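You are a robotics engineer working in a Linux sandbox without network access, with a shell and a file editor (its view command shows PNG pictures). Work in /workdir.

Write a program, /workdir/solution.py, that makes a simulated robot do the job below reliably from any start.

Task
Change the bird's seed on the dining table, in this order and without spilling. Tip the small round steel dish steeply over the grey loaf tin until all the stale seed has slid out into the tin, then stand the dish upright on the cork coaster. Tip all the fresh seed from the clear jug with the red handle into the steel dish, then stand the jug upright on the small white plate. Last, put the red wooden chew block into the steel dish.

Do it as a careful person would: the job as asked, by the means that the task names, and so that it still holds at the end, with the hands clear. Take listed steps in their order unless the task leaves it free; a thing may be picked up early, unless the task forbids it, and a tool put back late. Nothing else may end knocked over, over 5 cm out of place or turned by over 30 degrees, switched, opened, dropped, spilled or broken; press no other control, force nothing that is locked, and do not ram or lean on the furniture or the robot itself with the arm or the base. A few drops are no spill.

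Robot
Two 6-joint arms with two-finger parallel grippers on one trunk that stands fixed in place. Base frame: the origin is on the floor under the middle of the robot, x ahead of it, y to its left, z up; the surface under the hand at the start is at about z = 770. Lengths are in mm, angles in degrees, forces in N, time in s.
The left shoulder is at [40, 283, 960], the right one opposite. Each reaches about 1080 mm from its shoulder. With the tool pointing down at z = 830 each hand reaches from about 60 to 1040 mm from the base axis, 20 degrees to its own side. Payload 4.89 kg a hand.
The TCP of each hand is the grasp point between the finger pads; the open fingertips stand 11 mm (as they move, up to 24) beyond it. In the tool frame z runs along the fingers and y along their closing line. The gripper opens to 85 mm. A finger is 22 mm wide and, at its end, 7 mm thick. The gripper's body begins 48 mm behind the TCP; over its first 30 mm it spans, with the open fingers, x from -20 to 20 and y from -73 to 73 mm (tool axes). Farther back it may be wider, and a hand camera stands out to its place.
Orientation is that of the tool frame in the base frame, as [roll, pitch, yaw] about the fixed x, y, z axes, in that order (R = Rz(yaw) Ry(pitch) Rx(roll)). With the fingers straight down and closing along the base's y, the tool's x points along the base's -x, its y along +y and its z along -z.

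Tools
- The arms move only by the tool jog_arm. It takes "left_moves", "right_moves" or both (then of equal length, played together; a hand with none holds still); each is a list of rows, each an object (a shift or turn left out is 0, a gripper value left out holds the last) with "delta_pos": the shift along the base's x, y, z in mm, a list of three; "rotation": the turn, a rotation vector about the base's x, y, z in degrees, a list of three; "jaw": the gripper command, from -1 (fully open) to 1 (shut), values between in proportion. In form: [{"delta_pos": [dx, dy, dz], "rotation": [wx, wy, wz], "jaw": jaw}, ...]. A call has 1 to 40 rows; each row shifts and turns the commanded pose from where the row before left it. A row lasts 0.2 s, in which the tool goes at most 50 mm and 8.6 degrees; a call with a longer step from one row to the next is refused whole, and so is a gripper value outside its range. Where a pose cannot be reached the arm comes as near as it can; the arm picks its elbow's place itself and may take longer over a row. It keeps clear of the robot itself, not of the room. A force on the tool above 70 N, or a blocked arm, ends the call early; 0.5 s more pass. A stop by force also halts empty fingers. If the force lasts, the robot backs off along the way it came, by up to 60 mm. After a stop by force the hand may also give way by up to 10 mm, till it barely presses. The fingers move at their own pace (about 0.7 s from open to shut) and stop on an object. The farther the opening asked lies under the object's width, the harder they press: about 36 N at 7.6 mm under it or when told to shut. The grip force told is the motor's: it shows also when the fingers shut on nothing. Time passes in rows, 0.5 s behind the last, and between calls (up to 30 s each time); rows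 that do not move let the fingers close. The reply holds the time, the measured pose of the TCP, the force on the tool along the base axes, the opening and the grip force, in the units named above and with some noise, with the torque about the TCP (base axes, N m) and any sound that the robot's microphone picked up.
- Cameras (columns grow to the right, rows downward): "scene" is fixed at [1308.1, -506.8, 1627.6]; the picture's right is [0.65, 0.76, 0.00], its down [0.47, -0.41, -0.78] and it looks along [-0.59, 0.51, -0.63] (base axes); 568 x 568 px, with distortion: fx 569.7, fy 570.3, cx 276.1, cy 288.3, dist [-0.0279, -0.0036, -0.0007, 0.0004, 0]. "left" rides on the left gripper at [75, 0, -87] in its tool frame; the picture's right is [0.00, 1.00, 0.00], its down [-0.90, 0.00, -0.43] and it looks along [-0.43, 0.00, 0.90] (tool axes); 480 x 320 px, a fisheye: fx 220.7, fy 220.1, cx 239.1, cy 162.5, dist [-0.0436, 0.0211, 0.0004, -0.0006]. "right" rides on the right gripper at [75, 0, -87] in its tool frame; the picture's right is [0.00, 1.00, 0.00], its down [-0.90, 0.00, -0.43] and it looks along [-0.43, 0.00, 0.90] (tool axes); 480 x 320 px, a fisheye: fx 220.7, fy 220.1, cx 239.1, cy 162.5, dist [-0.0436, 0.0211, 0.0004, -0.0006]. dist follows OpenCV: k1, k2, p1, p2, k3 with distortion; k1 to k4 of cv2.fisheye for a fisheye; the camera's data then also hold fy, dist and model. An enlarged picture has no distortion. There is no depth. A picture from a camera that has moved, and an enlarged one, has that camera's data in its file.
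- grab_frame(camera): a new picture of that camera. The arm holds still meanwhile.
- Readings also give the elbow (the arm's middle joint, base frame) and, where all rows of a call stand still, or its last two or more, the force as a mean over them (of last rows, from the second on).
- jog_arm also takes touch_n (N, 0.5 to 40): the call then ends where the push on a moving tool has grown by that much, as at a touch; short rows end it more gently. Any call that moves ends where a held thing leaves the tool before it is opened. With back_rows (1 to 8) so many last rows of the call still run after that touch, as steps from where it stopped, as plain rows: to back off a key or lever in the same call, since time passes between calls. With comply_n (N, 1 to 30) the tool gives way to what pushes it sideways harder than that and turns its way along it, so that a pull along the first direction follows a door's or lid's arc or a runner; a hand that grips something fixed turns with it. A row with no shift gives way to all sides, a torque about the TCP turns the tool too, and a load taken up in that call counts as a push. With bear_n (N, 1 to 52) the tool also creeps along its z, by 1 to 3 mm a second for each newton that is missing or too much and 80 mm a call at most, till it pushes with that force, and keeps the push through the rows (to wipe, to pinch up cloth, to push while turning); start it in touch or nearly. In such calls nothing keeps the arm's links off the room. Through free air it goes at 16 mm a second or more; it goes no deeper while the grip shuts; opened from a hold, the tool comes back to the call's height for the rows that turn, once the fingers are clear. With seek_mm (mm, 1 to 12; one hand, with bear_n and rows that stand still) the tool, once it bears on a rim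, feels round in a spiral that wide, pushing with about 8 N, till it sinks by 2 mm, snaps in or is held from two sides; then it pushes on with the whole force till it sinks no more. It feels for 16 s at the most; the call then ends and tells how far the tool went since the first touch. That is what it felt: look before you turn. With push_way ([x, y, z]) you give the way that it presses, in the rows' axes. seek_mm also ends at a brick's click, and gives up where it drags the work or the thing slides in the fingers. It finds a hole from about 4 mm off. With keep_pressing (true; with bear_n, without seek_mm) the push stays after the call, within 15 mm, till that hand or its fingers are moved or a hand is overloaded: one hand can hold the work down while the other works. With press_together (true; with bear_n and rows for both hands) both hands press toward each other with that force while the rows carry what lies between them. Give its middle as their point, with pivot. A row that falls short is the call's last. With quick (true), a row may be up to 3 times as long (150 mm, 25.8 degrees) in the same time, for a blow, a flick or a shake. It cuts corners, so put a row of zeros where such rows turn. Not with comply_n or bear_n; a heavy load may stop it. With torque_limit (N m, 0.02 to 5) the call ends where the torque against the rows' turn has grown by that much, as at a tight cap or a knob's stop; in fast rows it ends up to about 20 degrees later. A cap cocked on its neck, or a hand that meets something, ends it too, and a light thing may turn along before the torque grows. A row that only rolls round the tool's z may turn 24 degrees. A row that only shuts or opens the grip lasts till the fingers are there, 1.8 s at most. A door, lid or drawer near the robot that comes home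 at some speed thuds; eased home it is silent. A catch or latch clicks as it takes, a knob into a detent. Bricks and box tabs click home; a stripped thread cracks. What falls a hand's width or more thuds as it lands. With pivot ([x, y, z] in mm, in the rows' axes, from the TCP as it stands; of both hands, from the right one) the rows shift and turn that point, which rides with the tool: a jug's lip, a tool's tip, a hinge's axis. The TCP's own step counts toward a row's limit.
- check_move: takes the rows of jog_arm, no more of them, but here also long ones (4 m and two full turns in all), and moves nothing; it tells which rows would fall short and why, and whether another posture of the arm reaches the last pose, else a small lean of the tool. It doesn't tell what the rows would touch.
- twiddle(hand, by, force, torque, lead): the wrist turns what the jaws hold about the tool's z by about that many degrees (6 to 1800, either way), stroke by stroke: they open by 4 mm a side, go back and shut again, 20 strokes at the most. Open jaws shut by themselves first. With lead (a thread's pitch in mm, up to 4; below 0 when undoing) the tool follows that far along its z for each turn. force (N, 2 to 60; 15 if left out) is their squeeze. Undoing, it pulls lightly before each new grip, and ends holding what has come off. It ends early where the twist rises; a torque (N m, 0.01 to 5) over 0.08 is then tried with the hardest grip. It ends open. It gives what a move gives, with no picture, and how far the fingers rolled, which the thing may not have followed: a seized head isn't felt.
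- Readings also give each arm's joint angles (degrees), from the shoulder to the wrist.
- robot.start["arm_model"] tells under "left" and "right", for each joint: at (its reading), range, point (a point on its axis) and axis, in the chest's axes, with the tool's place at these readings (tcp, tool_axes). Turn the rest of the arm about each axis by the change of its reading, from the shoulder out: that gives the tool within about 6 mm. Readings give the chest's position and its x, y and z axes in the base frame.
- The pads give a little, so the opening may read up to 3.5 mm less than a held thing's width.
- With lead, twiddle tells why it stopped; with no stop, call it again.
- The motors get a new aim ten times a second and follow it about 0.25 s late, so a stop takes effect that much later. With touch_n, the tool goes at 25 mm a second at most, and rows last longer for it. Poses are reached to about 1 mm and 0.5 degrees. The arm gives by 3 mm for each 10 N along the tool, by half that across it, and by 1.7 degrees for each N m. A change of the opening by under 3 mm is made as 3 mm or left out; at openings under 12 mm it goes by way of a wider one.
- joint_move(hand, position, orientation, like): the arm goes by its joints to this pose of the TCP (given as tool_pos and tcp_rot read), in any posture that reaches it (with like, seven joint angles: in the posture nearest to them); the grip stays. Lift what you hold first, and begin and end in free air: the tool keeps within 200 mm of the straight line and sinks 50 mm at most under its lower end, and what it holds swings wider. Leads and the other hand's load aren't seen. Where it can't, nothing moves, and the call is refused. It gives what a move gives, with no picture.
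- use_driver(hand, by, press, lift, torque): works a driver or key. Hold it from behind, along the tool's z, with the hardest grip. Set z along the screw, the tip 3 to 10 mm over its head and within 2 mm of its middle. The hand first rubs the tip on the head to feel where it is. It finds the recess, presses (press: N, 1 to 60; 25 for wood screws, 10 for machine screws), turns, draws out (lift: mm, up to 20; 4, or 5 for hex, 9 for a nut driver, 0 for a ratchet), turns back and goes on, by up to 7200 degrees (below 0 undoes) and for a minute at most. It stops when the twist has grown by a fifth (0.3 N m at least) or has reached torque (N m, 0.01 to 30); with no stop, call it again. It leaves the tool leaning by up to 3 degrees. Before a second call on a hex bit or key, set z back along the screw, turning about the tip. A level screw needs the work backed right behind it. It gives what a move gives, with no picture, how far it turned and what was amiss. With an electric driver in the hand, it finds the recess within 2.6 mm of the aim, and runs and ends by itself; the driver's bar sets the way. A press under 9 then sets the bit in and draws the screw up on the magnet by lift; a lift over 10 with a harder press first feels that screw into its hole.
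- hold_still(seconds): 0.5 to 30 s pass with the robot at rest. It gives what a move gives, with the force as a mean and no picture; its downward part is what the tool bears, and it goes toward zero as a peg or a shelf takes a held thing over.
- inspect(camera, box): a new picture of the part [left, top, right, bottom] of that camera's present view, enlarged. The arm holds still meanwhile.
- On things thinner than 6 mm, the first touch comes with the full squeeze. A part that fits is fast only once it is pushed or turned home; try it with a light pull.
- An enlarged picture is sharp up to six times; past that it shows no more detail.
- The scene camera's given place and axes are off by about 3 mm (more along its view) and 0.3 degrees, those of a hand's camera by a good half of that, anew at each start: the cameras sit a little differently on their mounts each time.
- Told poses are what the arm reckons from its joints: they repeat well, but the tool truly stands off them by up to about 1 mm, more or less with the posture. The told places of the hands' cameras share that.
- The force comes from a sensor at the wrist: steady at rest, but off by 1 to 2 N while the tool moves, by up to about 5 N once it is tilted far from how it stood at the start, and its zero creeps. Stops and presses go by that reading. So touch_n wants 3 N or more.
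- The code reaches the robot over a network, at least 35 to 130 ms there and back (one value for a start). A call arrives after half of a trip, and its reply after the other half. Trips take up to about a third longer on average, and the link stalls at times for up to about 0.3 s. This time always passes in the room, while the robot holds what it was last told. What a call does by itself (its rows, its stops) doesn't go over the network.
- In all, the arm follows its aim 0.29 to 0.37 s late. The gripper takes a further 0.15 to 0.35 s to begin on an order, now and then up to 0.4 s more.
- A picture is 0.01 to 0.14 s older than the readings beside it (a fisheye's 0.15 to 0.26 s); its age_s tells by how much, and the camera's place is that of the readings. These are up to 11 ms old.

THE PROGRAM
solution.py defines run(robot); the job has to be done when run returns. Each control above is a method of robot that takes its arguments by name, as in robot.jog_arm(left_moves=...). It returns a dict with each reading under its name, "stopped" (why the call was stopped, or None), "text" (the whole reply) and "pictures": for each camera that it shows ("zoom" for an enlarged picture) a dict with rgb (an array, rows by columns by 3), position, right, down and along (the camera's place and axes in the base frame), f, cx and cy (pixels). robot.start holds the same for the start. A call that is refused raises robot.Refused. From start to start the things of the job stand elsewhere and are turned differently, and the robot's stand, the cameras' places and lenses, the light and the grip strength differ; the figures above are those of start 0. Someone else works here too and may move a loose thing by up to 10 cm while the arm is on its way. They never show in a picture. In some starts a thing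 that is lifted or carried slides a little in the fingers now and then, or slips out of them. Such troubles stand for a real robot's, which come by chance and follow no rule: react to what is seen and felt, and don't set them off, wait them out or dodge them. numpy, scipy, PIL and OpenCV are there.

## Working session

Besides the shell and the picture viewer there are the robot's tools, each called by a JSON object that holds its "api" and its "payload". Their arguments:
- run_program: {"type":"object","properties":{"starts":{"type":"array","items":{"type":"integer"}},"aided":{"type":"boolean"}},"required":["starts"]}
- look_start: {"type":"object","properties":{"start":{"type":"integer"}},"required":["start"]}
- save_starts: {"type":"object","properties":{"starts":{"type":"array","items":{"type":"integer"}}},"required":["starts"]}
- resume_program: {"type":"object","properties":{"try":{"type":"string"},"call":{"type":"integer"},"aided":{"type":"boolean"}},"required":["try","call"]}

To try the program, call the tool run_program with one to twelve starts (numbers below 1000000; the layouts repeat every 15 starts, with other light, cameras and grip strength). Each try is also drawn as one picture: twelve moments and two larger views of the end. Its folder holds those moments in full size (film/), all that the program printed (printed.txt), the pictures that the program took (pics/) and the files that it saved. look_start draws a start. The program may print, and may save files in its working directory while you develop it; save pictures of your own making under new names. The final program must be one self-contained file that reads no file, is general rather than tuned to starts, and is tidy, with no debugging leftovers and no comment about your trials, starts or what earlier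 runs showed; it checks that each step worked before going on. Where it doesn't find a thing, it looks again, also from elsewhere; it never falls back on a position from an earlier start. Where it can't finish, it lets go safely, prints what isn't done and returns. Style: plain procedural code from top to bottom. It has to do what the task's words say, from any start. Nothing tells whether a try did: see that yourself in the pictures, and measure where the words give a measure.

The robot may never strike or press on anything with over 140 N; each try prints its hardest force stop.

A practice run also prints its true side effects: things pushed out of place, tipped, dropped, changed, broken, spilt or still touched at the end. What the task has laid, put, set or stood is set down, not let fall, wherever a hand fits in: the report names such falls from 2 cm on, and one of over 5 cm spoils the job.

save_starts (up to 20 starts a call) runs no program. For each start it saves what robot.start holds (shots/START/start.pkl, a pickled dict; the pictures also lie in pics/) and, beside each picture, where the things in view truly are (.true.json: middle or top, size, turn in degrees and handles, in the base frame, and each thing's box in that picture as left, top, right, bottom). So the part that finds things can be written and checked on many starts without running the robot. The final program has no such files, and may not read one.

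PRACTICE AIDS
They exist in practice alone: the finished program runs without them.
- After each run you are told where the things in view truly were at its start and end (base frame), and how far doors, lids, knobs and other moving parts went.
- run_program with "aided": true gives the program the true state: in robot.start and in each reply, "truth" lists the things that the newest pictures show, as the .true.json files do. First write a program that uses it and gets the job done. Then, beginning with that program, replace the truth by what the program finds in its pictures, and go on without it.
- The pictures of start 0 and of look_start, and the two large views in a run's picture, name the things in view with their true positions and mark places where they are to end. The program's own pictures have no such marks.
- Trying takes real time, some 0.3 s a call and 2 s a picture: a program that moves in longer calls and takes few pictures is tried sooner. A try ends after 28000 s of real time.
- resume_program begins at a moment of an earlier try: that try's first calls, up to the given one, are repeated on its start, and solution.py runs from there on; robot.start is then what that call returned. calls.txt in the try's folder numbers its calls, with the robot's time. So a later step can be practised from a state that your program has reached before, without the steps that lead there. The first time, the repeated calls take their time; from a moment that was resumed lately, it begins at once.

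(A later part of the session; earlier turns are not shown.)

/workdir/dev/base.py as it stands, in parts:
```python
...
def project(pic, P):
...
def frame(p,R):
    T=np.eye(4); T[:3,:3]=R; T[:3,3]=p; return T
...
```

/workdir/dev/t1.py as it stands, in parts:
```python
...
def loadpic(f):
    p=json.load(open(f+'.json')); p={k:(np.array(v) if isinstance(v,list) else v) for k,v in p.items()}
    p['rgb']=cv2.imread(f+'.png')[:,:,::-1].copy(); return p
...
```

View /workdir/pics/a.png

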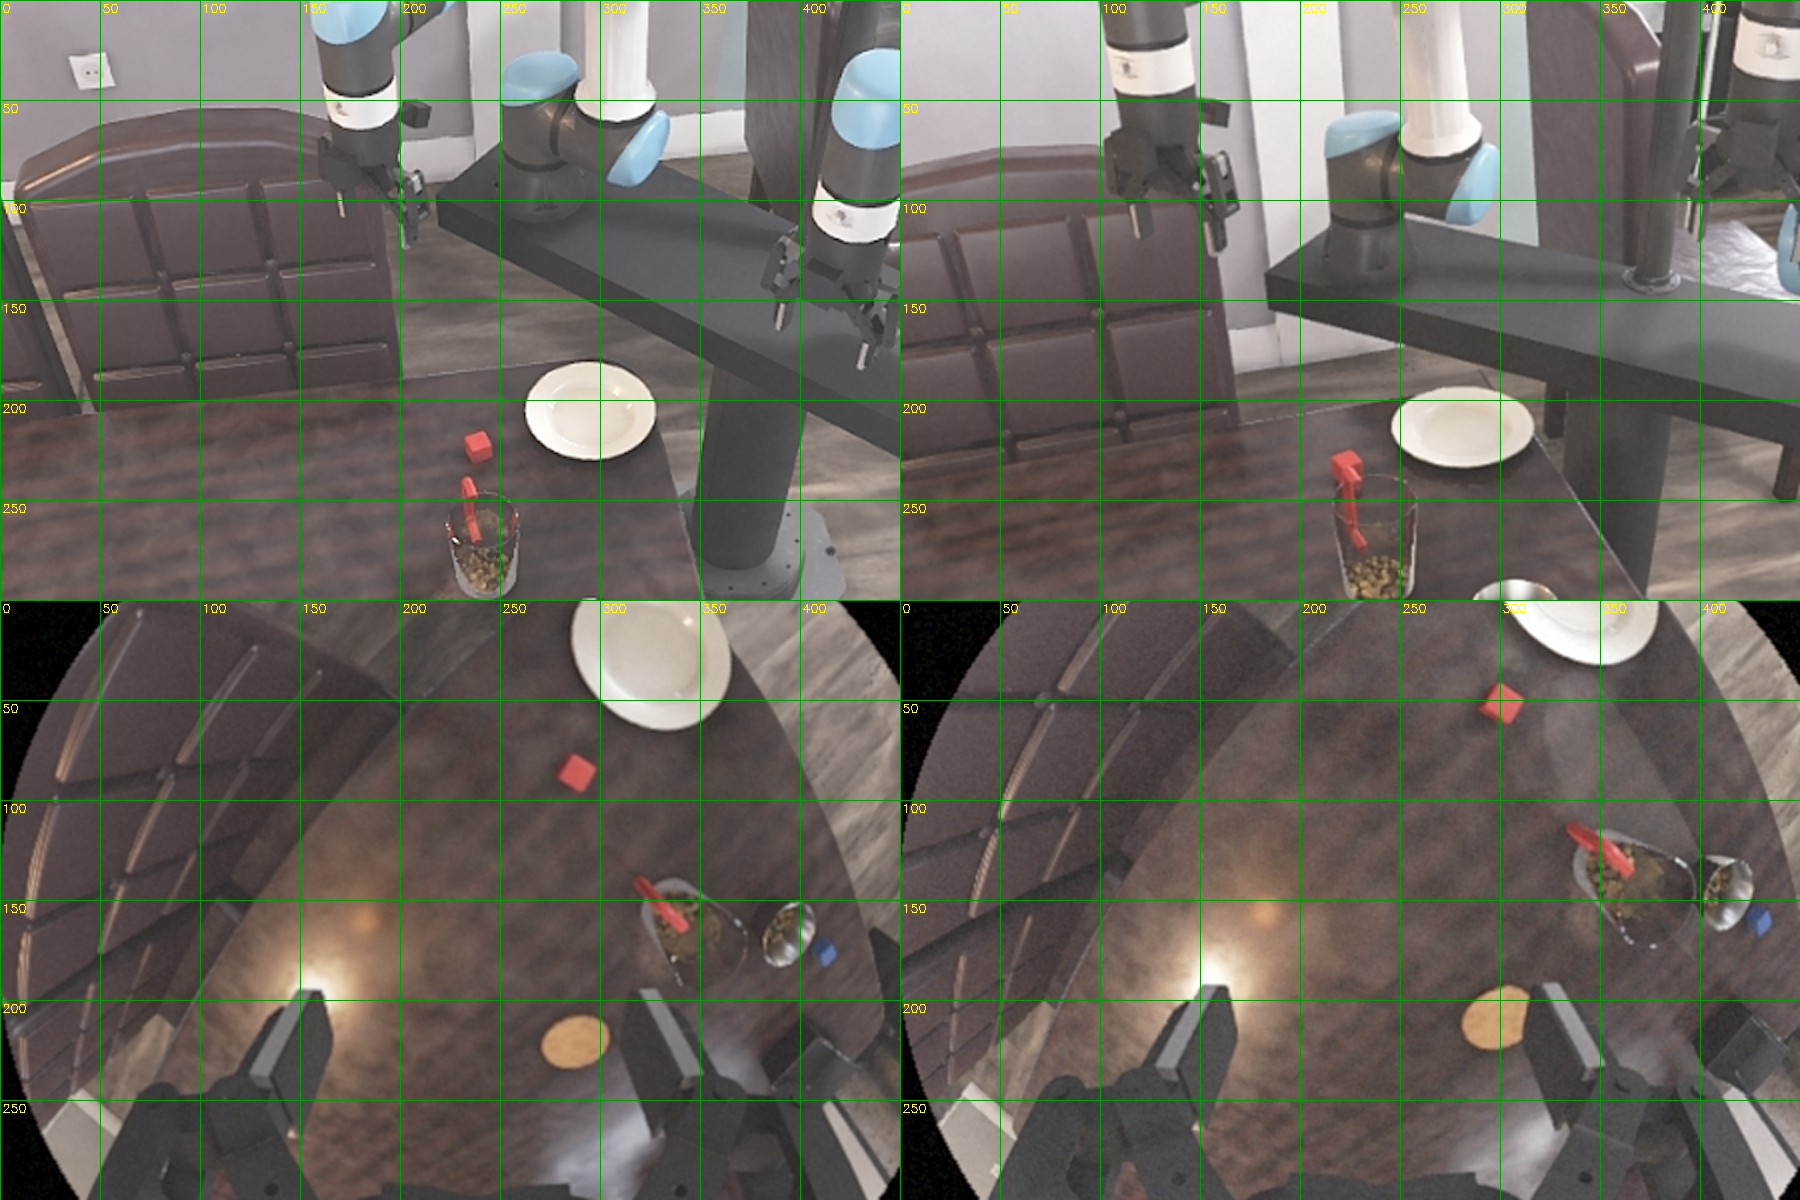

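```bash
cd /workdir && cat > dev/t4.py <<'EOF'
import sys; sys.path.insert(0,'dev')
from t1 import *
from scipy.optimize import least_squares
np.set_printoptions(precision=0,suppress=True)
A=loadpic('shots/3/pics/000_scene');B=loadpic('shots/18/pics/000_scene');C=loadpic('shots/3/pics/000_right');D=loadpic('shots/18/pics/000_right')
def tri(obs,z=None):
    f=lambda p:np.concatenate([project(c,p if z is None else [p[0],p[1],z])[0]-uv for c,uv in obs])
    r=least_squares(f,[600,-400,900] if z is None else [600,-400]); p=r.x
    print(p,'u(along right edge)',round((p[0]-p[1])*.7071),'v',round((p[0]+p[1])*.7071),np.round(r.fun,1)); return p
tri([(A,(135,141)),(B,(97,156)),(C,(27,90)),(D,(73,50))])
tri([(A,(82,145)),(B,(39,166)),(C,(12,165)),(D,(43,117))])
tri([(A,(143,180)),(B,(110,210)),(C,(84,85)),(D,(113,55))])
print('top row'); tri([(A,(125,93)),(B,(85,108))]);tri([(A,(69,96)),(B,(21,117))])
print('top'); tri([(A,(122,56)),(B,(84,75))])
print('near side'); tri([(A,(189,130)),(B,(156,150))]); tri([(A,(194,172)),(B,(163,205)),(C,(160,35))])
print('edge'); tri([(A,(200,189))],770);tri([(A,(40,206))],770);tri([(C,(205,55))],770);tri([(C,(90,205))],770)
print('near edge'); tri([(A,(345,280))],770); tri([(C,(430,150))],770)
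print('beam'); tri([(A,(219,98)),(B,(183,137))])
EOF
python3 dev/t4.py
```

```text
[ 490. -624.  875.] u(along right edge) 788 v -95 [ -6. -17. -12.  -1.  40.  -6. -18.   0.]
[ 620. -689.  911.] u(along right edge) 925 v -49 [ -4. -16. -10.  -8.  38. -16. -10.   7.]
[ 503. -614.  707.] u(along right edge) 790 v -79 [ -5. -11. -12.   0.  27.  -6.  -8.  -2.]
top row
[ 519. -562. 1030.] u(along right edge) 765 v -30 [ 2.  0. -2. -0.]
[ 606. -694. 1015.] u(along right edge) 919 v -62 [ 2.  0. -2.  0.]
top
[ 447. -623. 1078.] u(along right edge) 756 v -124 [ 4.  0. -4. -0.]
near side
[ 432. -431.  907.] u(along right edge) 610 v 1 [ 2.  0. -2. -0.]
[ 407. -460.  712.] u(along right edge) 613 v -37 [ 2. -1. -2.  1.  1. -0.]
edge
[ 497. -358.] u(along right edge) 605 v 99 [-0.  0.]
[ 820. -687.] u(along right edge) 1065 v 94 [0. 0.]
[ 472. -342.] u(along right edge) 576 v 91 [ 0. -0.]
[ 875. -759.] u(along right edge) 1156 v 82 [ 0. -0.]
near edge
[522. 161.] u(along right edge) 256 v 483 [ 0. -0.]
[673. 338.] u(along right edge) 237 v 715 [-0.  0.]
beam
[ 188. -526.  817.] u(along right edge) 505 v -239 [ 2.  0. -2. -0.]
```

```bash
mkdir -p /workdir/dev/parts && cd /workdir && cat > dev/parts/10_head.py <<'EOF'
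"""Change the bird's seed: empty the dish into the tin, refill it from the jug, add the chew block.

Lengths are in mm and angles in degrees. A pose is a 4 x 4 matrix in the base frame. A thing's
pose has its origin in the middle of its foot; the jug's x axis points at its handle.
"""
import itertools

import cv2
import numpy as np
from scipy import ndimage
from scipy.spatial import ConvexHull
from scipy.spatial.transform import Rotation

TABLE = 770.0
UP = np.array([0.0, 0.0, 1.0])
SIDE = {"left": 1, "right": -1}
OTHER = {"left": "right", "right": "left"}

# Seen from above, a thing is a rectangle (half sides "core") grown by "radius".
SHAPES = {
    "dish": dict(core=(0, 0), radius=44, height=50, foot=35.5),
    "jug": dict(core=(0, 0), radius=44, height=120, foot=37),
    "tin": dict(core=(105, 50), radius=10, height=65),
    "coaster": dict(core=(0, 0), radius=48, height=7),
    "plate": dict(core=(0, 0), radius=92, height=22),
    "red block": dict(core=(13, 13), radius=2, height=30),
    "blue block": dict(core=(13, 13), radius=2, height=30),
}
HANDLE = np.array([[45, 0, 109.5], [57, 0, 109.5], [69, 0, 109], [77, 0, 101], [77.5, 0, 86],
                   [76.5, 0, 71], [75.5, 0, 56], [74.5, 0, 41], [73, 0, 28], [63, 0, 23.5],
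                   [52, 0, 23.5], [41, 0, 23.5]])
SEAT = {"coaster": 7, "plate": 6}

# Tilts of a pour: nothing runs out before "start", everything has run out by "end".
POURS = {
    "dish": dict(into="tin", start=60, end=135, before_middle=12, over_rim=10),
    "jug": dict(into="dish", start=80, end=130, before_middle=14, over_rim=6),
}
PINCH_OPENING = 36
BLOCK_OPENING = 56


class Trouble(Exception):
    """A step did not work out."""


# ---------------------------------------------------------------- geometry

def heading(angle):
    a = np.radians(angle)
    return np.stack([np.cos(a), np.sin(a), np.zeros_like(a)], -1)


def bearing(vector):
    return np.degrees(np.arctan2(vector[..., 1], vector[..., 0]))


def wrap(angle):
    return (angle + 180) % 360 - 180


def turn(vector):
    vector = np.asarray(vector, float)
    flat = Rotation.from_rotvec(vector.reshape(-1, 3), degrees=True).as_matrix()
    return flat.reshape(vector.shape + (3,))


def turn_between(a, b):
    return Rotation.from_matrix(b[:3, :3] @ a[:3, :3].T).as_rotvec(degrees=True)


def pose(position, rotation):
    position = np.asarray(position, float)
    out = np.zeros(np.broadcast_shapes(position.shape[:-1], rotation.shape[:-2]) + (4, 4))
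    out[..., :3, :3], out[..., :3, 3], out[..., 3, 3] = rotation, position, 1
    return out


def standing(position, yaw=0.0):
    return pose(position, turn(np.multiply.outer(yaw, UP)))


def shifted(poses, shift):
    return pose(poses[..., :3, 3] + shift, poses[..., :3, :3])


def placed(poses, points):
    return np.einsum("...ij,nj->...ni", poses[..., :3, :3], points) + poses[..., None, :3, 3]


def ring(radius, height, count):
    return radius * heading(np.arange(count) * 360.0 / count) + height * UP


def tilt_of(thing_pose):
    return np.degrees(np.arccos(np.clip(thing_pose[2, 2], -1, 1)))


def leaning_tool(azimuth, lean):
    """Tool axes for fingers that lean from straight down toward a heading, camera underneath."""
    down = np.diag([-1.0, 1.0, -1.0])
    return turn(azimuth * UP) @ turn([0, -lean, 0]) @ down

EOF
cat > dev/parts/20_plan.py <<'EOF'

# ---------------------------------------------------------------- what the arm can do

def arm_posture(hand, tools):
    """Joint angles, spare reach and the centres of spheres round the arm, for tool poses."""
    side = SIDE[hand]
    base = np.array([60.0, 420.0 * side, 960.0])
    x, z = tools[..., :3, 0], tools[..., :3, 2]
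    wrist = tools[..., :3, 3] - 242 * z
    away = np.maximum(np.linalg.norm((wrist - base)[..., :2], axis=-1), 135)
    swing = bearing(wrist - base) + side * np.degrees(np.arcsin(134 / away))
    ahead, outward = heading(swing), side * heading(swing + 90)
    cos_bend = np.clip(-(z * outward).sum(-1), -0.9999, 0.9999)
    link = side * np.cross(z, outward) / np.sqrt(1 - cos_bend ** 2)[..., None]
    knee = wrist - 100 * link
    u, v = ((knee - base) * ahead).sum(-1), (knee - base)[..., 2]
    span = np.hypot(u, v)
    fold = np.arccos(np.clip((span ** 2 - 425 ** 2 - 392 ** 2) / (2 * 425 * 392), -1, 1))
    dip = np.arctan2(u, v) - np.arctan2(392 * np.sin(fold), 425 + 392 * np.cos(fold))
    pitch = dip + fold - np.arctan2(-link[..., 2], (link * ahead).sum(-1))
    roll = side * np.arctan2((np.cross(link, x) * z).sum(-1), -(link * x).sum(-1))
    joints = np.degrees(np.stack([dip, fold, pitch, np.arccos(cos_bend), roll], -1))
    elbow = base + 425 * (np.sin(dip)[..., None] * ahead + np.cos(dip)[..., None] * UP)
    forearm_end = knee + 127 * outward
    spheres = [elbow + (forearm_end - elbow) * part for part in (0, 0.25, 0.5, 0.75, 1)]
    spheres += [knee + 150 * outward, knee + 60 * outward, knee - 15 * outward, knee - 15 * link,
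                wrist + 15 * link, wrist - 15 * z]
    radii = np.array([65.0, 48, 45, 45, 46, 46, 46, 46, 46, 46, 46])
    return joints, 817 - span, np.stack(spheres, -2), radii


def hand_spheres(opening):
    """Rows of x, y, z and radius in the tool frame: fingers, knuckles, camera, body."""
    finger, knuckle = opening / 2 + 2, 34 + opening / 4
    tip = 24 - 13 * (opening / 85) ** 2
    rows = [[x, s * finger, tip - back, 6] for s in (-1, 1) for x in (-6, 6) for back in (5, 22)]
    rows += [[0, s * y, z, r] for s in (-1, 1)
             for y, z, r in ((finger + 12, -26, 16), (knuckle, -52, 19), (knuckle - 4, -75, 20))]
    rows += [[76, 0, -90, 24], [50, 0, -104, 16]]
    rows += [[0, 0, z, r] for z, r in ((-80, 34), (-115, 42), (-155, 42), (-195, 44))]
    return np.array(rows, float)


def load_spheres(name, grip):
    """Spheres on a held thing, in the tool frame; grip is the tool's pose in the thing's frame."""
    shape = SHAPES[name]
    if "foot" not in shape:
        points, radii = np.array([[0.0, 0.0, 15.0]]), [21]
    else:
        levels = np.linspace(0, 1, 2 + shape["height"] // 60)
        points = np.vstack([ring(shape["foot"] + t * (shape["radius"] - shape["foot"]),
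                                 t * shape["height"], 12) for t in levels])
        radii = [1] * len(points)
        if name == "jug":
            points, radii = np.vstack([points, HANDLE[::2]]), radii + [8] * len(HANDLE[::2])
    return np.column_stack([placed(np.linalg.inv(grip), points), radii])


def room_model(things, without=()):
    """Obstacles as upright rounded boxes, and the outline of the area known to be free of chairs."""
    boxes = [(60, 0, 0, 130, 530, 0, 820)]
    outline = [ring(90, 0, 8) + (60, 420 * side, 0) for side in (-1, 1)]
    for name, where in things.items():
        shape, yaw = SHAPES[name], bearing(where[:3, 0])
        outline.append(ring(shape["radius"] + shape["core"][0], 0, 8) + where[:3, 3])
        if name not in without:
            boxes.append((*where[:2, 3], yaw, *shape["core"], shape["radius"],
                          where[2, 3] + shape["height"]))
        if name == "jug" and "handle" not in without:
            boxes.append((*(where[:3, 3] + 62 * heading(yaw))[:2], yaw, 15, 0, 7, where[2, 3] + 116))
    return dict(boxes=boxes, outline=ConvexHull(np.vstack(outline)[:, :2]).equations)


def clearance(points, boxes):
    """Distance from each point to the table and to the nearest obstacle."""
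    gap = points[..., 2] - TABLE
    for x, y, yaw, a, b, radius, top in boxes:
        c, s = np.cos(np.radians(yaw)), np.sin(np.radians(yaw))
        dx, dy = points[..., 0] - x, points[..., 1] - y
        beside = np.hypot(np.maximum(abs(c * dx + s * dy) - a, 0),
                          np.maximum(abs(c * dy - s * dx) - b, 0)) - radius
        gap = np.minimum(gap, np.hypot(np.maximum(beside, 0), np.maximum(points[..., 2] - top, 0)))
    return gap


def worry(value, limit, ample):
    """0 where a value is ample, rising to 1 at its limit, and infinite past that."""
    part = np.maximum((ample - value) / (ample - limit), 0)
    return np.where(part > 1, np.inf, part ** 2)


def path_cost(hand, paths, room, opening, load=None, load_gap=(8, 30)):
    """How near each path (an array of tool poses) comes to the arm's limits and to the room."""
    joints, reach, arm, radii = arm_posture(hand, paths)
    dip, fold, pitch, bend, roll = np.moveaxis(joints, -1, 0)
    cost = (2 * worry(reach.min(-1), 6, 60) + worry(abs(bend - 90).max(-1), 76, 45)
            + worry(abs(roll).max(-1), 168, 140) + worry(fold.max(-1), 158, 140)
            + worry(pitch.max(-1), 262, 230) + worry(pitch.min(-1), -55, -20)
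            + worry(dip.min(-1), -60, -40))
    cost[abs(np.diff(joints, axis=-2)).max((-1, -2), initial=0) > 100] = np.inf
    ok = np.isfinite(cost)
    if not ok.any():
        return cost
    paths, arm = paths[ok], arm[ok]
    body = hand_spheres(opening)
    centres = placed(paths, body[:, :3])
    extra = worry((clearance(arm, room["boxes"]) - radii).min((-1, -2)), 10, 50)
    extra += worry((clearance(centres, room["boxes"]) - body[:, 3]).min((-1, -2)), 3, 25)
    if load is not None:
        gaps = clearance(placed(paths, load[:, :3]), room["boxes"]) - load[:, 3]
        extra += worry(gaps.min((-1, -2)), *load_gap)
    apart = np.linalg.norm(centres[..., 8:-2, None, :] - arm[..., None, :6, :], axis=-1)
    extra += worry((apart - body[8:-2, 3, None] - radii[:6]).min((-1, -2, -3)), 25, 60)
    parts, sizes = np.concatenate([arm, centres], -2), np.concatenate([radii, body[:, 3]])
    shoulders = [(60, 420 * side, 0, 0, 0, 205, 1040) for side in (-1, 1)]
    extra += worry((clearance(parts[..., 4:, :], shoulders) - sizes[4:]).min((-1, -2)), 0, 30)
    outside = (parts[..., :2] @ room["outline"][:, :2].T + room["outline"][:, 2]).max(-1) + sizes
    extra += 1.5 * worry(np.where(parts[..., 2] - sizes < 1120, outside, 0).max((-1, -2)), 260, 20)
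    cost[ok] += extra
    return cost


def best_route(hand, start, goal, room, opening, load=None):
    """Cost and poses of a way up, over and down that turns the tool evenly about the vertical."""
    change = goal[:3, :3] @ start[:3, :3].T
    _, _, qz, qw = Rotation.from_matrix(change).as_quat()
    twist = wrap(2 * np.degrees(np.arctan2(qz, qw)))
    swing = Rotation.from_matrix(turn(-twist * UP) @ change).as_rotvec(degrees=True)
    t = np.linspace(0, 1, 21)[:, None]
    line = start[:3, 3] + t * (goal[:3, 3] - start[:3, 3])
    inward = heading(bearing(np.array([60, 420 * SIDE[hand], 0]) - line[10]))
    routes, effort = [], []
    for yaw, rise, bow in itertools.product((twist, twist - np.copysign(360, twist)),
                                            (0, 40, 90, 150, 220), (0, 70, 150, -70)):
        lifted = line + bow * np.sin(np.pi * t) * inward
        lifted[:, 2] = np.maximum(line[:, 2], line[:, 2].min() + rise)
        over = pose(lifted, turn(t * yaw * UP) @ turn(t * swing) @ start[:3, :3])
        routes.append(np.concatenate([start[None], over, goal[None]]))
        effort.append((abs(yaw) + rise + abs(bow)) / 600)
    routes = np.array(routes)
    costs = path_cost(hand, routes[:, 1:-1], room, opening, load) + effort
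    return costs.min(), routes[costs.argmin()]


def rim_pinch(name, where, side, lean):
    """Tool pose in a vessel's frame: one finger inside the wall, leaning along the rim."""
    shape = SHAPES[name]
    taper = np.arctan2(shape["radius"] - shape["foot"], shape["height"])
    wall = np.cos(taper) * UP + np.sin(taper) * heading(where)
    along = side * heading(where + 90)
    sin, cos = np.sin(np.radians(lean)), np.cos(np.radians(lean))
    z, x = sin * along - cos * wall, -sin * wall - cos * along
    depth = PINCH_DEPTH[name] - 24 * cos - 11 * sin
    middle = (shape["radius"] - 4) * heading(where) + shape["height"] * UP
    return pose(middle - depth * wall - 4 * along, np.column_stack([x, np.cross(z, x), z]))


def grips_for(name):
    if name == "red block":
        return [pose([0, 0, 29], leaning_tool(azimuth, lean))
                for azimuth in (0, 90, 180, 270) for lean in (0, 20, 35)]
    free = range(45, 316, 15) if name == "jug" else range(0, 360, 15)
    return [rim_pinch(name, where, side, lean) @ standing([0, 0, 0], flip)
            for where in free for side in (-1, 1) for lean in LEANS[name] for flip in FLIPS]


def tipped(name, things, lip_angle, direction, tilt, slide=0.0):
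    """Pose of a vessel tilted toward a heading, with its lip just over what it is poured into."""
    shape, pour = SHAPES[name], POURS[name]
    target = things[pour["into"]]
    lip_angle, direction, tilt, slide = np.broadcast_arrays(lip_angle, direction, tilt, slide)
    rotation = (turn(heading(direction + 90) * tilt[..., None])
                @ turn(np.multiply.outer(direction - lip_angle, UP)))
    lip = shape["radius"] * heading(lip_angle) + shape["height"] * UP
    wall_slope = np.pi / 2 + np.arctan2(shape["radius"] - shape["foot"], shape["height"]) - np.radians(tilt)
    rise = SHAPES[pour["into"]]["height"] + pour["over_rim"] + 50 * np.sin(np.maximum(wall_slope, 0))
    spot = (target[:3, 3] + slide[..., None] * target[:3, 0] + rise[..., None] * UP
            - pour["before_middle"] * heading(direction))
    return pose(spot - np.einsum("...ij,...j->...i", rotation, lip), rotation)


def pour_options(hand, name, grip, things):
    """Feasible pours as (cost, first tool pose, last tool pose, settings), the best first."""
    pour = POURS[name]
    pinch = bearing(grip[:3, 3])
    forward = np.sign(grip[:3, 2] @ heading(pinch + 90))
    lips = [pinch + forward * angle for angle in range(105, 181, 15)]
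    if name == "jug":
        lips = [angle for angle in lips if abs(wrap(angle)) >= 75]
    slides = (0, -45, 45) if pour["into"] == "tin" else (0,)
    settings = np.array(list(itertools.product(lips, range(0, 360, 12), slides)), float)
    if not len(settings):
        return []
    lip, direction, slide = settings.T[..., None]
    paths = tipped(name, things, lip, direction, np.linspace(pour["start"], pour["end"], 5), slide) @ grip
    costs = path_cost(hand, paths, room_model(things, (name, "handle" if name == "jug" else "")), 10,
                      load_spheres(name, grip), (2, 4))
    costs += abs(slide[:, 0]) / 300 + worry(abs(lip[:, 0] - pinch), 60, 135)
    return [(costs[i], paths[i, 0], paths[i, -1], settings[i])
            for i in np.argsort(costs)[:8] if np.isfinite(costs[i])]


def place_options(hand, name, grip, things, spot):
    """Feasible ways to set a held thing down, as (cost, tool pose above, tool pose there)."""
    leans = (0, 15, 30) if name == "red block" else (0,)
    yaws = np.arange(0, 360, 12.0)
    there = np.concatenate([standing(spot, yaws) @ pose([0, 0, 0], turn(-lean * grip[:3, 1])) @ grip
                            for lean in leans])
    paths = np.stack([shifted(there, 45 * UP), there], 1)
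    skip = (name, "handle") if name == "jug" else (name, "dish") if name == "red block" else (name,)
    room = room_model(things, skip)
    costs = path_cost(hand, paths, room, PINCH_OPENING) + np.repeat(leans, len(yaws)) / 60
    return [(costs[i], paths[i, 0], paths[i, 1]) for i in np.argsort(costs)[:8] if np.isfinite(costs[i])]


def with_route(hand, name, grip, things, start, options):
    """The option that is cheapest together with the way to it: (cost, route, option)."""
    room = room_model(things, (name, "handle" if name == "jug" else ""))
    best = (np.inf, None, None)
    for option in options:
        if option[0] < best[0]:
            cost, route = best_route(hand, start, option[1], room, 10, load_spheres(name, grip))
            if cost + option[0] < best[0]:
                best = (cost + option[0], route, option)
    return best


def choose_grip(name, things, spot, pour):
    """The hand and grip that best serve the pick, the pour (if any) and the setting down."""
    grips = np.array(grips_for(name))
    at = things[name] @ grips
    opening = BLOCK_OPENING if name == "red block" else PINCH_OPENING
    picks = np.stack([shifted(at, 70 * UP), at], 1)
    ranked = []
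    for hand in SIDE:
        costs = path_cost(hand, picks, room_model(things, (name,)), opening)
        for i in np.flatnonzero(np.isfinite(costs)):
            ranked.append((costs[i], hand, i))
    ranked.sort()
    staged, bound = [], np.inf
    for cost, hand, i in ranked:
        if cost > bound:
            break
        stages = [place_options(hand, name, grips[i], things, spot)]
        if stages[0] and pour and cost + stages[0][0][0] < bound:
            stages.insert(0, pour_options(hand, name, grips[i], things))
        if all(stages) and len(stages) == 1 + pour:
            total = cost + sum(options[0][0] for options in stages)
            bound = min(bound, total + 0.7)
            staged.append((total, cost, hand, i, stages))
    best = (np.inf, None, None)
    for total, cost, hand, i, stages in sorted(staged, key=lambda entry: entry[0])[:25]:
        if total >= best[0]:
            break
        start = shifted(at[i], 30 * UP)
        info = []
        for options in stages:
            more, _, option = with_route(hand, name, grips[i], things, start, options)
            cost += more
            if option is None:
                break
            start = option[1]
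            info.append((more, option[0], option[3:]))
        if cost < best[0]:
            best = (cost, hand, grips[i], info)
    return best


PINCH_DEPTH = {"dish": 23, "jug": 30}
LEANS = {"dish": (35, 45, 52), "jug": (40, 50, 60)}
FLIPS = (0,)
EOF
cat > dev/lib.py <<'EOF'
import glob, json, pickle, time, sys, os
def load(ns, upto='99'):
    for f in sorted(glob.glob('/workdir/dev/parts/*.py')):
        if os.path.basename(f)[:2] <= upto: exec(compile(open(f).read(), f, 'exec'), ns)
def true_things(ns, lst):
    np=ns['np']; out={}
    names={'bird seed cup':'dish','loaf tin':'tin','cork coaster':'coaster','measuring jug':'jug','side plate':'plate'}
    for t in lst:
        n=names.get(t['name']) or ('blue block' if 'red block' in out else 'red block')
        c=np.array(t['centre'],float); c[2]=t['foot_top_z'][0]
        c+=ns['heading'](np.float64(t['yaw']))*{'dish':2,'jug':-18}.get(n,0)
        out[n]=ns['standing'](c,float(t['yaw']))
    return out
def layout(ns, s):
    lst=[]
    for st in (s,s+15):
        for c in ('scene','left','right'):
            f=f'/workdir/shots/{st}/pics/000_{c}.true.json'
            if os.path.exists(f):
                for t in json.load(open(f))['things']:
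                    if not any(u['centre']==t['centre'] for u in lst): lst.append(t)
    return true_things(ns,lst)
EOF
cat > dev/t5.py <<'EOF'
import sys; sys.path.insert(0,'dev')
from lib import *
load(globals(),'20')
np.set_printoptions(precision=2,suppress=True)
if len(sys.argv)>1: exec(sys.argv[1])
def desc(name,things,b):
    if b[1] is None: return 'NONE'
    G=b[2]; T=things[name]@G
    return f"{b[0]:.2f} {b[1]:5s} lean {np.degrees(np.arccos(-T[2,2])):.0f} az {bearing(T[:3,2]):.0f} camup {T[2,0]>0} pinch {bearing(G[:3,3]):.0f} "+' '.join(f"({a:.2f},{c:.2f},{d})" for a,c,d in b[3])
for s in range(15):
    th=layout(globals(),s); t0=time.time()
    spot=th['coaster'][:3,3]+7*UP
    print(s,'dish',desc('dish',th,choose_grip('dish',th,spot,True)),round(time.time()-t0,1)); t0=time.time()
    th['dish']=standing(spot)
    spot=th['plate'][:3,3]+6*UP
    print('   jug',desc('jug',th,choose_grip('jug',th,spot,True)),round(time.time()-t0,1)); t0=time.time()
    th['jug']=standing(spot,180.)
    print('   blk',desc('red block',th,choose_grip('red block',th,th['dish'][:3,3]+20*UP,False)),round(time.time()-t0,1))
EOF
python3 dev/t5.py
```

```text
0 dish NONE 2.5
   jug 1.89 left  lean 60 az -84 camup False pinch 51 (1.16,0.93,(array([-84.22, 216.  ,   0.  ]),)) (0.20,0.00,()) 1.5
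   blk 1.14 left  lean 0 az 0 camup False pinch 0 (0.17,0.00,()) 0.4
1 dish NONE 1.4
   jug NONE 0.3
   blk 1.84 right lean 35 az 18 camup False pinch 0 (0.76,0.42,()) 0.1
2 dish 1.46 left  lean 46 az 143 camup False pinch 36 (1.27,0.98,(array([-84.33,  48.  ,  45.  ]),)) (0.16,0.01,()) 5.5
   jug 1.02 left  lean 60 az 55 camup False pinch -174 (0.81,0.38,(array([-279.22,  252.  ,    0.  ]),)) (0.20,0.00,()) 1.4
   blk 1.28 left  lean 35 az 103 camup False pinch 0 (0.22,0.00,()) 0.4
3 dish NONE 1.3
   jug 1.84 right lean 60 az -8 camup False pinch -144 (1.42,0.98,(array([-264.22,  216.  ,    0.  ]),)) (0.43,0.06,()) 2.6
   blk 1.45 right lean 35 az -119 camup False pinch 0 (0.33,0.00,()) 0.8
4 dish NONE 2.1
   jug 0.98 left  lean 60 az -62 camup False pinch -144 (0.66,0.36,(array([-249.22,   72.  ,    0.  ]),)) (0.32,0.01,()) 2.1
   blk 1.10 left  lean 0 az 0 camup False pinch 0 (0.15,0.00,()) 0.7
5 dish NONE 1.5
   jug 3.09 right lean 60 az -77 camup False pinch 144 (2.28,1.25,(array([279.22, 144.  ,   0.  ]),)) (0.62,0.02,()) 2.0
   blk 1.22 left  lean 35 az -26 camup False pinch 0 (0.16,0.00,()) 0.2
6 dish NONE 2.1
   jug 0.96 left  lean 60 az -77 camup False pinch -159 (0.79,0.52,(array([-279.22,  192.  ,    0.  ]),)) (0.17,0.00,()) 1.3
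   blk 1.22 left  lean 35 az -48 camup False pinch 0 (0.16,0.00,()) 0.6
7 dish NONE 1.1
   jug 5.19 right lean 60 az -19 camup False pinch -144 (3.91,2.66,(array([-279.22,  252.  ,    0.  ]),)) (1.24,0.00,()) 1.4
   blk 1.49 left  lean 35 az 4 camup False pinch 0 (0.43,0.25,()) 0.7
8 dish NONE 1.9
   jug 5.95 left  lean 60 az -62 camup False pinch -144 (4.16,2.28,(array([-279.22,  216.  ,    0.  ]),)) (1.79,0.00,()) 1.3
   blk 1.49 left  lean 35 az 11 camup False pinch 0 (0.43,0.25,()) 0.4
9 dish NONE 2.2
   jug 0.88 left  lean 60 az -126 camup False pinch -159 (0.49,0.19,(array([-279.22,  204.  ,    0.  ]),)) (0.20,0.00,()) 2.3
   blk 1.22 left  lean 35 az -22 camup False pinch 0 (0.15,0.00,()) 0.9
10 dish NONE 1.9
   jug 4.67 right lean 60 az -15 camup False pinch -129 (3.51,2.43,(array([-264.22,  252.  ,    0.  ]),)) (1.06,0.00,()) 1.4
   blk 1.37 left  lean 35 az -99 camup False pinch 0 (0.30,0.00,()) 0.4
11 dish NONE 1.9
   jug 0.62 left  lean 60 az -24 camup False pinch 159 (0.39,0.14,(array([279.22, 108.  ,   0.  ]),)) (0.23,0.00,()) 1.1
   blk 1.16 left  lean 0 az 0 camup False pinch 0 (0.21,0.00,()) 0.6
12 dish NONE 2.0
   jug 0.69 left  lean 60 az -62 camup False pinch -144 (0.48,0.17,(array([-264.22,  204.  ,    0.  ]),)) (0.21,0.01,()) 1.2
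   blk 1.22 left  lean 35 az -74 camup False pinch 0 (0.15,0.00,()) 1.1
13 dish NONE 1.7
   jug 1.23 left  lean 60 az -50 camup False pinch -144 (1.07,0.91,(array([-279.22,  216.  ,    0.  ]),)) (0.16,0.00,()) 1.7
   blk 1.22 left  lean 35 az -44 camup False pinch 0 (0.16,0.00,()) 0.4
14 dish NONE 2.0
   jug 2.85 right lean 60 az 10 camup False pinch -51 (1.71,1.05,(array([ 84.22, 132.  ,   0.  ]),)) (0.43,0.10,()) 1.0
   blk 1.27 right lean 35 az -69 camup False pinch 0 (0.21,0.00,()) 0.3
```

```bash
cd /workdir && cat > dev/t6.py <<'EOF'
import sys; sys.path.insert(0,'dev')
from lib import *
load(globals(),'20')
np.set_printoptions(precision=0,suppress=True,linewidth=200)
th=layout(globals(),0)
G=rim_pinch('dish',0,1,52)
for phi in (105,135,165):
  print('phi',phi)
  for d in range(0,360,30):
    P=tipped('dish',th,phi,d,np.linspace(60,135,5))@G
    j,reach,arm,rad=arm_posture('left',P)
    room=room_model(th,('dish',))
    b=hand_spheres(10)
    print(d,'reach',reach,'bend',j[:,3],'roll',j[:,4],'pitch',j[:,2],'armgap',(clearance(arm,room['boxes'])-rad).min(-1),'hand',(clearance(placed(P,b[:,:3]),room['boxes'])-b[:,3]).min().round())
EOF
python3 dev/t6.py
```

```text
phi 105
0 reach [  75.  -24. -115. -196. -258.] bend [84. 85. 85. 85. 86.] roll [-19. -18. -18. -17. -17.] pitch [91. 48. 33. 19.  4.] armgap [283. 236. 210. 174.  86.] hand 30.0
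30 reach [  70.  -10.  -88. -161. -222.] bend [81. 74. 68. 65. 63.] roll [ 12.   7.   1.  -6. -14.] pitch [95. 53. 38. 21.  5.] armgap [284. 234. 198. 158.  86.] hand 28.0
60 reach [  65.   27.  -18.  -71. -131.] bend [80. 65. 53. 44. 40.] roll [42. 35. 25. 10. -9.] pitch [99. 79. 50. 31.  8.] armgap [284. 252. 192. 146.  86.] hand 26.0
90 reach [62. 74. 80. 71. 19.] bend [82. 63. 45. 28. 17.] roll [72. 67. 59. 45.  8.] pitch [104. 105. 101.  86.  36.] armgap [276. 252. 199. 156.  87.] hand 27.0
120 reach [ 61. 119. 166. 190. 153.] bend [86. 68. 49. 31. 15.] roll [101.  99.  99. 105. 134.] pitch [107. 127. 144. 164. 200.] armgap [269. 236. 188. 128.   0.] hand 27.0
150 reach [ 63. 151. 221. 254. 235.] bend [91. 79. 67. 56. 49.] roll [130. 130. 133. 141. 156.] pitch [109. 140. 171. 201. 231.] armgap [268. 230. 184.  90. -12.] hand 30.0
180 reach [ 68. 164. 240. 278. 269.] bend [95. 94. 93. 91. 90.] roll [160. 159. 160. 161. 163.] pitch [108. 144. 179. 210. 238.] armgap [272. 231. 177.  84. -13.] hand 30.0
210 reach [ 74. 155. 216. 238. 211.] bend [ 99. 108. 118. 127. 134.] roll [-171. -169. -171. -178.  169.] pitch [104. 136. 167. 198. 228.] armgap [280. 237. 170.  91. -12.] hand 28.0
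240 reach [ 80. 124. 157. 170. 134.] bend [100. 116. 134. 152. 168.] roll [-140. -135. -132. -134. -159.] pitch [100. 117. 134. 151. 186.] armgap [285. 251. 194. 122.  -6.] hand 26.0
270 reach [ 82.  75.  61.  33. -27.] bend [ 98. 116. 133. 148. 157.] roll [-110. -100.  -89.  -71.  -36.] pitch [94. 93. 86. 65. 16.] armgap [284. 253. 194. 150.  87.] hand 27.0
300 reach [  82.   24.  -36.  -99. -159.] bend [ 94. 108. 120. 128. 132.] roll [-79. -70. -57. -42. -24.] pitch [91. 69. 42. 26.  7.] armgap [283. 250. 192. 149.  86.] hand 27.0
330 reach [  79.  -12.  -97. -175. -236.] bend [ 89.  97. 103. 107. 108.] roll [-49. -43. -36. -28. -20.] pitch [89. 49. 34. 20.  5.] armgap [283. 238. 206. 174.  86.] hand 30.0
phi 135
0 reach [  67.  -29. -116. -191. -248.] bend [64. 66. 67. 68. 68.] roll [-47. -45. -42. -40. -37.] pitch [79. 39. 26. 12. -1.] armgap [262. 226. 180. 152.  71.] hand 23.0
30 reach [ 125.   45.  -35. -111. -173.] bend [58. 52. 48. 46. 45.] roll [-13. -17. -23. -30. -37.] pitch [106.  74.  36.  17.  -1.] armgap [266. 229. 174. 133.  71.] hand 22.0
60 reach [161. 126.  85.  28. -54.] bend [63. 48. 35. 25. 21.] roll [ 24.  21.  13.  -5. -35.] pitch [132. 115.  92.  54.  -0.] armgap [259. 235. 181. 143.  71.] hand 22.0
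90 reach [167. 179. 184. 175.  80.] bend [76. 57. 38. 20.  6.] roll [ 57.  60.  64.  74. 134.] pitch [146. 149. 154. 162. 210.] armgap [240. 218. 174. 111. -28.] hand 22.0
120 reach [147. 199. 234. 235. 194.] bend [94. 76. 60. 46. 39.] roll [ 86.  91. 100. 116. 141.] pitch [147. 165. 186. 209. 235.] armgap [227. 207. 148.  63. -29.] hand 23.0
150 reach [111. 188. 246. 270. 254.] bend [110. 100.  91.  84.  80.] roll [115. 117. 122. 131. 142.] pitch [136. 165. 194. 221. 244.] armgap [227. 199. 141.  58. -29.] hand 26.0
180 reach [ 67. 151. 212. 235. 216.] bend [120. 121. 122. 123. 124.] roll [147. 147. 146. 145. 143.] pitch [114. 149. 183. 213. 239.] armgap [245. 199. 130.  61. -29.] hand 23.0
210 reach [ 19.  93. 151. 168. 104.] bend [121. 132. 144. 156. 163.] roll [-179. -176. -175.  176.  145.] pitch [ 83. 115. 144. 177. 220.] armgap [266. 225. 159.  72. -39.] hand 22.0
240 reach [-20.  17.  44.  45. -20.] bend [115. 129. 144. 158. 165.] roll [-149. -137. -122.  -97.  -41.] pitch [54. 71. 78. 65.  1.] armgap [238. 230. 178. 141.  71.] hand 22.0
270 reach [ -37.  -48.  -68. -103. -148.] bend [103. 117. 128. 136. 138.] roll [-123. -107.  -89.  -66.  -39.] pitch [45. 41. 33. 18. -1.] armgap [243. 229. 177. 135.  71.] hand 22.0
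300 reach [ -26.  -79. -133. -188. -235.] bend [ 89. 100. 108. 113. 114.] roll [-99. -85. -70. -54. -38.] pitch [42. 34. 24. 12. -1.] armgap [246. 230. 196. 154.  71.] hand 23.0
330 reach [  11.  -72. -149. -217. -269.] bend [75. 83. 87. 90. 91.] roll [-75. -66. -57. -47. -38.] pitch [54. 34. 23. 11. -1.] armgap [260. 231. 199. 154.  71.] hand 26.0
phi 165
0 reach [  14.  -65. -133. -189. -228.] bend [52. 54. 55. 55. 54.] roll [-83. -78. -73. -68. -63.] pitch [ 43.  20.   9.  -3. -15.] armgap [204. 167. 127.  90.  22.] hand 7.0
30 reach [ 135.   59.  -17.  -86. -139.] bend [36. 33. 31. 31. 32.] roll [-47. -53. -60. -68. -75.] pitch [ 94.  61.  18.  -3. -23.] armgap [206. 173. 134.  90.  22.] hand 7.0
60 reach [222. 195. 167.  48. -65.] bend [39. 25. 13.  4. 13.] roll [   6.    9.    4.  -65. -129.] pitch [154. 142. 123.  19. -70.] armgap [220. 182. 135.  90.  32.] hand 7.0
90 reach [240. 238. 214. 160. 101.] bend [63. 47. 34. 27. 30.] roll [ 43.  57.  78. 111. 148.] pitch [183. 192. 208. 230. 252.] armgap [182. 135.  62. -10. -68.] hand 10.0
120 reach [215. 245. 254. 238. 203.] bend [93. 81. 71. 65. 66.] roll [ 66.  78.  93. 112. 131.] pitch [186. 204. 223. 241. 256.] armgap [159. 125.  56. -10. -76.] hand 12.0
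150 reach [156. 202. 227. 227. 199.] bend [122. 116. 111. 109. 109.] roll [ 90.  95. 103. 112. 122.] pitch [171. 196. 219. 239. 255.] armgap [156. 105.  56. -10. -76.] hand 12.0
180 reach [ 87. 135. 150. 132.  90.] bend [142. 145. 147. 149. 148.] roll [125. 123. 119. 112. 105.] pitch [135. 167. 199. 226. 248.] armgap [169. 117.  46. -24. -69.] hand 7.0
210 reach [ -4.  50.  90.  21. -77.] bend [144. 155. 167. 178. 167.] roll [ 173. -177. -163.  -74.   16.] pitch [ 64.  93. 106.  15. -66.] armgap [205. 177. 122.  84.   5.] hand 7.0
240 reach [ -94.  -79.  -85. -114. -148.] bend [131. 140. 148. 150. 145.] roll [-152. -131. -103.  -69.  -36.] pitch [ 36.  30.  17.  -3. -21.] armgap [215. 173. 127.  90.  22.] hand 7.0
270 reach [-136. -153. -177. -207. -235.] bend [112. 119. 124. 124. 121.] roll [-132. -113.  -91.  -68.  -47.] pitch [ 25.  18.   9.  -3. -14.] armgap [217. 194. 151.  90.  21.] hand 10.0
300 reach [-129. -173. -215. -254. -283.] bend [ 92.  98. 100. 101.  98.] roll [-117. -101.  -85.  -68.  -52.] pitch [ 22.  15.   6.  -3. -12.] armgap [213. 197. 153.  90.  21.] hand 12.0
330 reach [ -77. -142. -200. -248. -281.] bend [72. 76. 78. 78. 76.] roll [-103.  -91.  -79.  -68.  -57.] pitch [ 23.  15.   6.  -3. -12.] armgap [201. 175. 150.  90.  21.] hand 12.0
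```

```bash
cd /workdir && cat > dev/parts/40_move.py <<'EOF'

# ---------------------------------------------------------------- moving

def tool_pose(job, hand):
    reading = job["reading"]
    rotation = Rotation.from_euler("xyz", reading[hand + "_tcp_rot"], degrees=True).as_matrix()
    return pose(reading[hand + "_tool_pos"], rotation)


def rows_through(poses, step, step_turn):
    """Rows for jog_arm that pass along the poses at an even pace, easing in and out."""
    shifts = np.diff(poses[:, :3, 3], axis=0)
    turns = np.array([turn_between(a, b) for a, b in zip(poses, poses[1:])])
    lengths = np.maximum(np.linalg.norm(shifts, axis=1) / step, np.linalg.norm(turns, axis=1) / step_turn)
    marks = np.concatenate([[0], np.cumsum(lengths + 1e-6)])
    count = int(np.ceil(marks[-1] + 0.01))
    pace = np.ones(count) if count < 3 else np.concatenate([[0.5], np.ones(count - 1), [0.5]])
    rows, last = [], poses[0]
    for mark in np.cumsum(pace) / pace.sum() * marks[-1]:
        i = min(np.searchsorted(marks, mark), len(poses) - 1) - 1
        part = (mark - marks[i]) / (marks[i + 1] - marks[i])
        here = pose(poses[i, :3, 3] + part * shifts[i], turn(part * turns[i]) @ poses[i, :3, :3])
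        rows.append({"delta_pos": (here[:3, 3] - last[:3, 3]).tolist(),
                     "rotation": turn_between(last, here).tolist()})
        last = here
    return rows


def move(job, hand, poses, step=40, step_turn=8, opening=None, touch=None):
    """Go through the poses. Returns True if a touch that was asked for ended the move."""
    poses = np.concatenate([tool_pose(job, hand)[None], np.reshape(poses, (-1, 4, 4))])
    rows = rows_through(poses, step, step_turn)
    if opening is not None:
        rows[0]["jaw"] = 1 - 2 * opening / 85
    extra = {} if touch is None else {"touch_n": touch}
    for first in range(0, len(rows), 40):
        job["reading"] = job["robot"].jog_arm(**{hand + "_moves": rows[first:first + 40]}, **extra)
        stopped = job["reading"]["stopped"]
        if stopped and touch is not None and "as was asked" in stopped:
            return True
        if stopped:
            raise Trouble(stopped)
    for settle in (True, False):
        now = tool_pose(job, hand)
        if (np.linalg.norm(now[:3, 3] - poses[-1, :3, 3]) < 4
                and np.linalg.norm(turn_between(now, poses[-1])) < 2):
            return False
        if settle:
            wait(job, 0.5)
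    raise Trouble(f"the {hand} hand fell short of its aim")


def wait(job, seconds):
    job["reading"] = job["robot"].hold_still(seconds=seconds)


def set_fingers(job, hand, opening):
    job["reading"] = job["robot"].jog_arm(**{hand + "_moves": [{"jaw": 1 - 2 * opening / 85}]})
    return job["reading"][hand + "_grip_width"]


def travel(job, hand, goal, opening):
    """Take the empty hand to a pose by a way that is clear of everything seen."""
    cost, route = best_route(hand, tool_pose(job, hand), goal, room_model(job["things"]), opening)
    if not np.isfinite(cost):
        raise Trouble(f"no clear way for the {hand} hand")
    move(job, hand, route, opening=opening)


def rest_pose(hand):
    """Up and back at its own side, from where the hand's camera overlooks the table."""
    return pose([330, 480 * SIDE[hand], 1260], leaning_tool(-40 * SIDE[hand], 30))

EOF
cat > dev/exp1.py <<'EOF'

def true_things(lst):
    out={}
    names={'bird seed cup':'dish','loaf tin':'tin','cork coaster':'coaster','measuring jug':'jug','side plate':'plate'}
    for t in lst:
        n=names.get(t['name']) or ('blue block' if 'red block' in out else 'red block')
        c=np.array(t['centre'],float); c[2]=t['foot_top_z'][0]
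        c+=heading(np.float64(t['yaw']))*{'dish':2,'jug':-18}.get(n,0)
        out[n]=standing(c,float(t['yaw']))
    return out

def zoom_scene(robot,P,half=50):
    p=robot.start['pictures']['scene']; d=np.array(P)-p['position']
    u,v=p['f']*(d@p['right'])/(d@p['along'])+p['cx'],p['f']*(d@p['down'])/(d@p['along'])+p['cy']
    return robot.inspect(camera='scene',box=[int(u-half),int(v-half),int(u+half),int(v+half)])

def run(robot):
    np.set_printoptions(precision=2,suppress=True)
    job=dict(robot=robot,reading=robot.start,things=true_things(robot.start['truth']))
    th=job['things']
    for h in SIDE:
        move(job,h,[shifted(tool_pose(job,h),UP*(1260-tool_pose(job,h)[2,3])),rest_pose(h)])
    for c in ('scene','left','right'): robot.grab_frame(camera=c)
    for name,seat in (('dish','coaster'),('jug','plate')):
        spot=th[seat][:3,3]+SEAT[seat]*UP
        cost,H,G,info=choose_grip(name,th,spot,True); print(name,cost,H,info)
        at=th[name]@G
        travel(job,H,shifted(at,70*UP),PINCH_OPENING)
        robot.grab_frame(camera=H)
        print(move(job,H,at,touch=8)); print(set_fingers(job,H,0))
        move(job,H,shifted(at,30*UP),step=10); wait(job,1); print(job['reading'][H+'_mean force'],job['reading'][H+'_grip_width'])
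        robot.grab_frame(camera=H); z=zoom_scene(robot,at[:3,3]); print([(t['name'],t['centre'],t['tilt']) for t in z['truth'] if t['tilt']])
        c,route,opt=with_route(H,name,G,th,tool_pose(job,H),pour_options(H,name,G,th))
        move(job,H,route,step=30,step_turn=6)
        lip,d,sl=opt[3]; a=POURS[name]['start']
        for b in ((85,95,100,105,110,115,120,125,135) if name=='dish' else (95,100,105,110,115,120,125,130)):
            move(job,H,tipped(name,th,lip,d,np.linspace(a,b,5),sl)@G,step_turn=1.0 if b>95 else 2); a=b
            wait(job,0.7); print(b,job['reading'][H+'_mean force'],job['reading'][H+'_grip_width'],job['reading']['time_s'])
            z=zoom_scene(robot,th[POURS[name]['into']][:3,3]+60*UP,55); robot.grab_frame(camera=H)
            print([(t['name'],t['centre'],t['tilt']) for t in z['truth'] if t['tilt']])
        move(job,H,tipped(name,th,lip,d,np.linspace(a,POURS[name]['start'],9),sl)@G)
        c,route,opt=with_route(H,name,G,th,tool_pose(job,H),place_options(H,name,G,th,spot))
        move(job,H,route,step=30,step_turn=6)
        move(job,H,shifted(opt[2],12*UP))
        print(move(job,H,shifted(opt[2],-10*UP),touch=4,step=3), tool_pose(job,H)[:3,3]-opt[2][:3,3])
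        set_fingers(job,H,PINCH_OPENING)
        move(job,H,shifted(opt[2],70*UP),step=20)
        th[name]=opt[2]@np.linalg.inv(G)
        robot.grab_frame(camera=H); zoom_scene(robot,spot)
    zoom_scene(robot,th['dish'][:3,3])
EOF
cat dev/parts/*.py dev/exp1.py > solution.py
```

```text
(no output)
```

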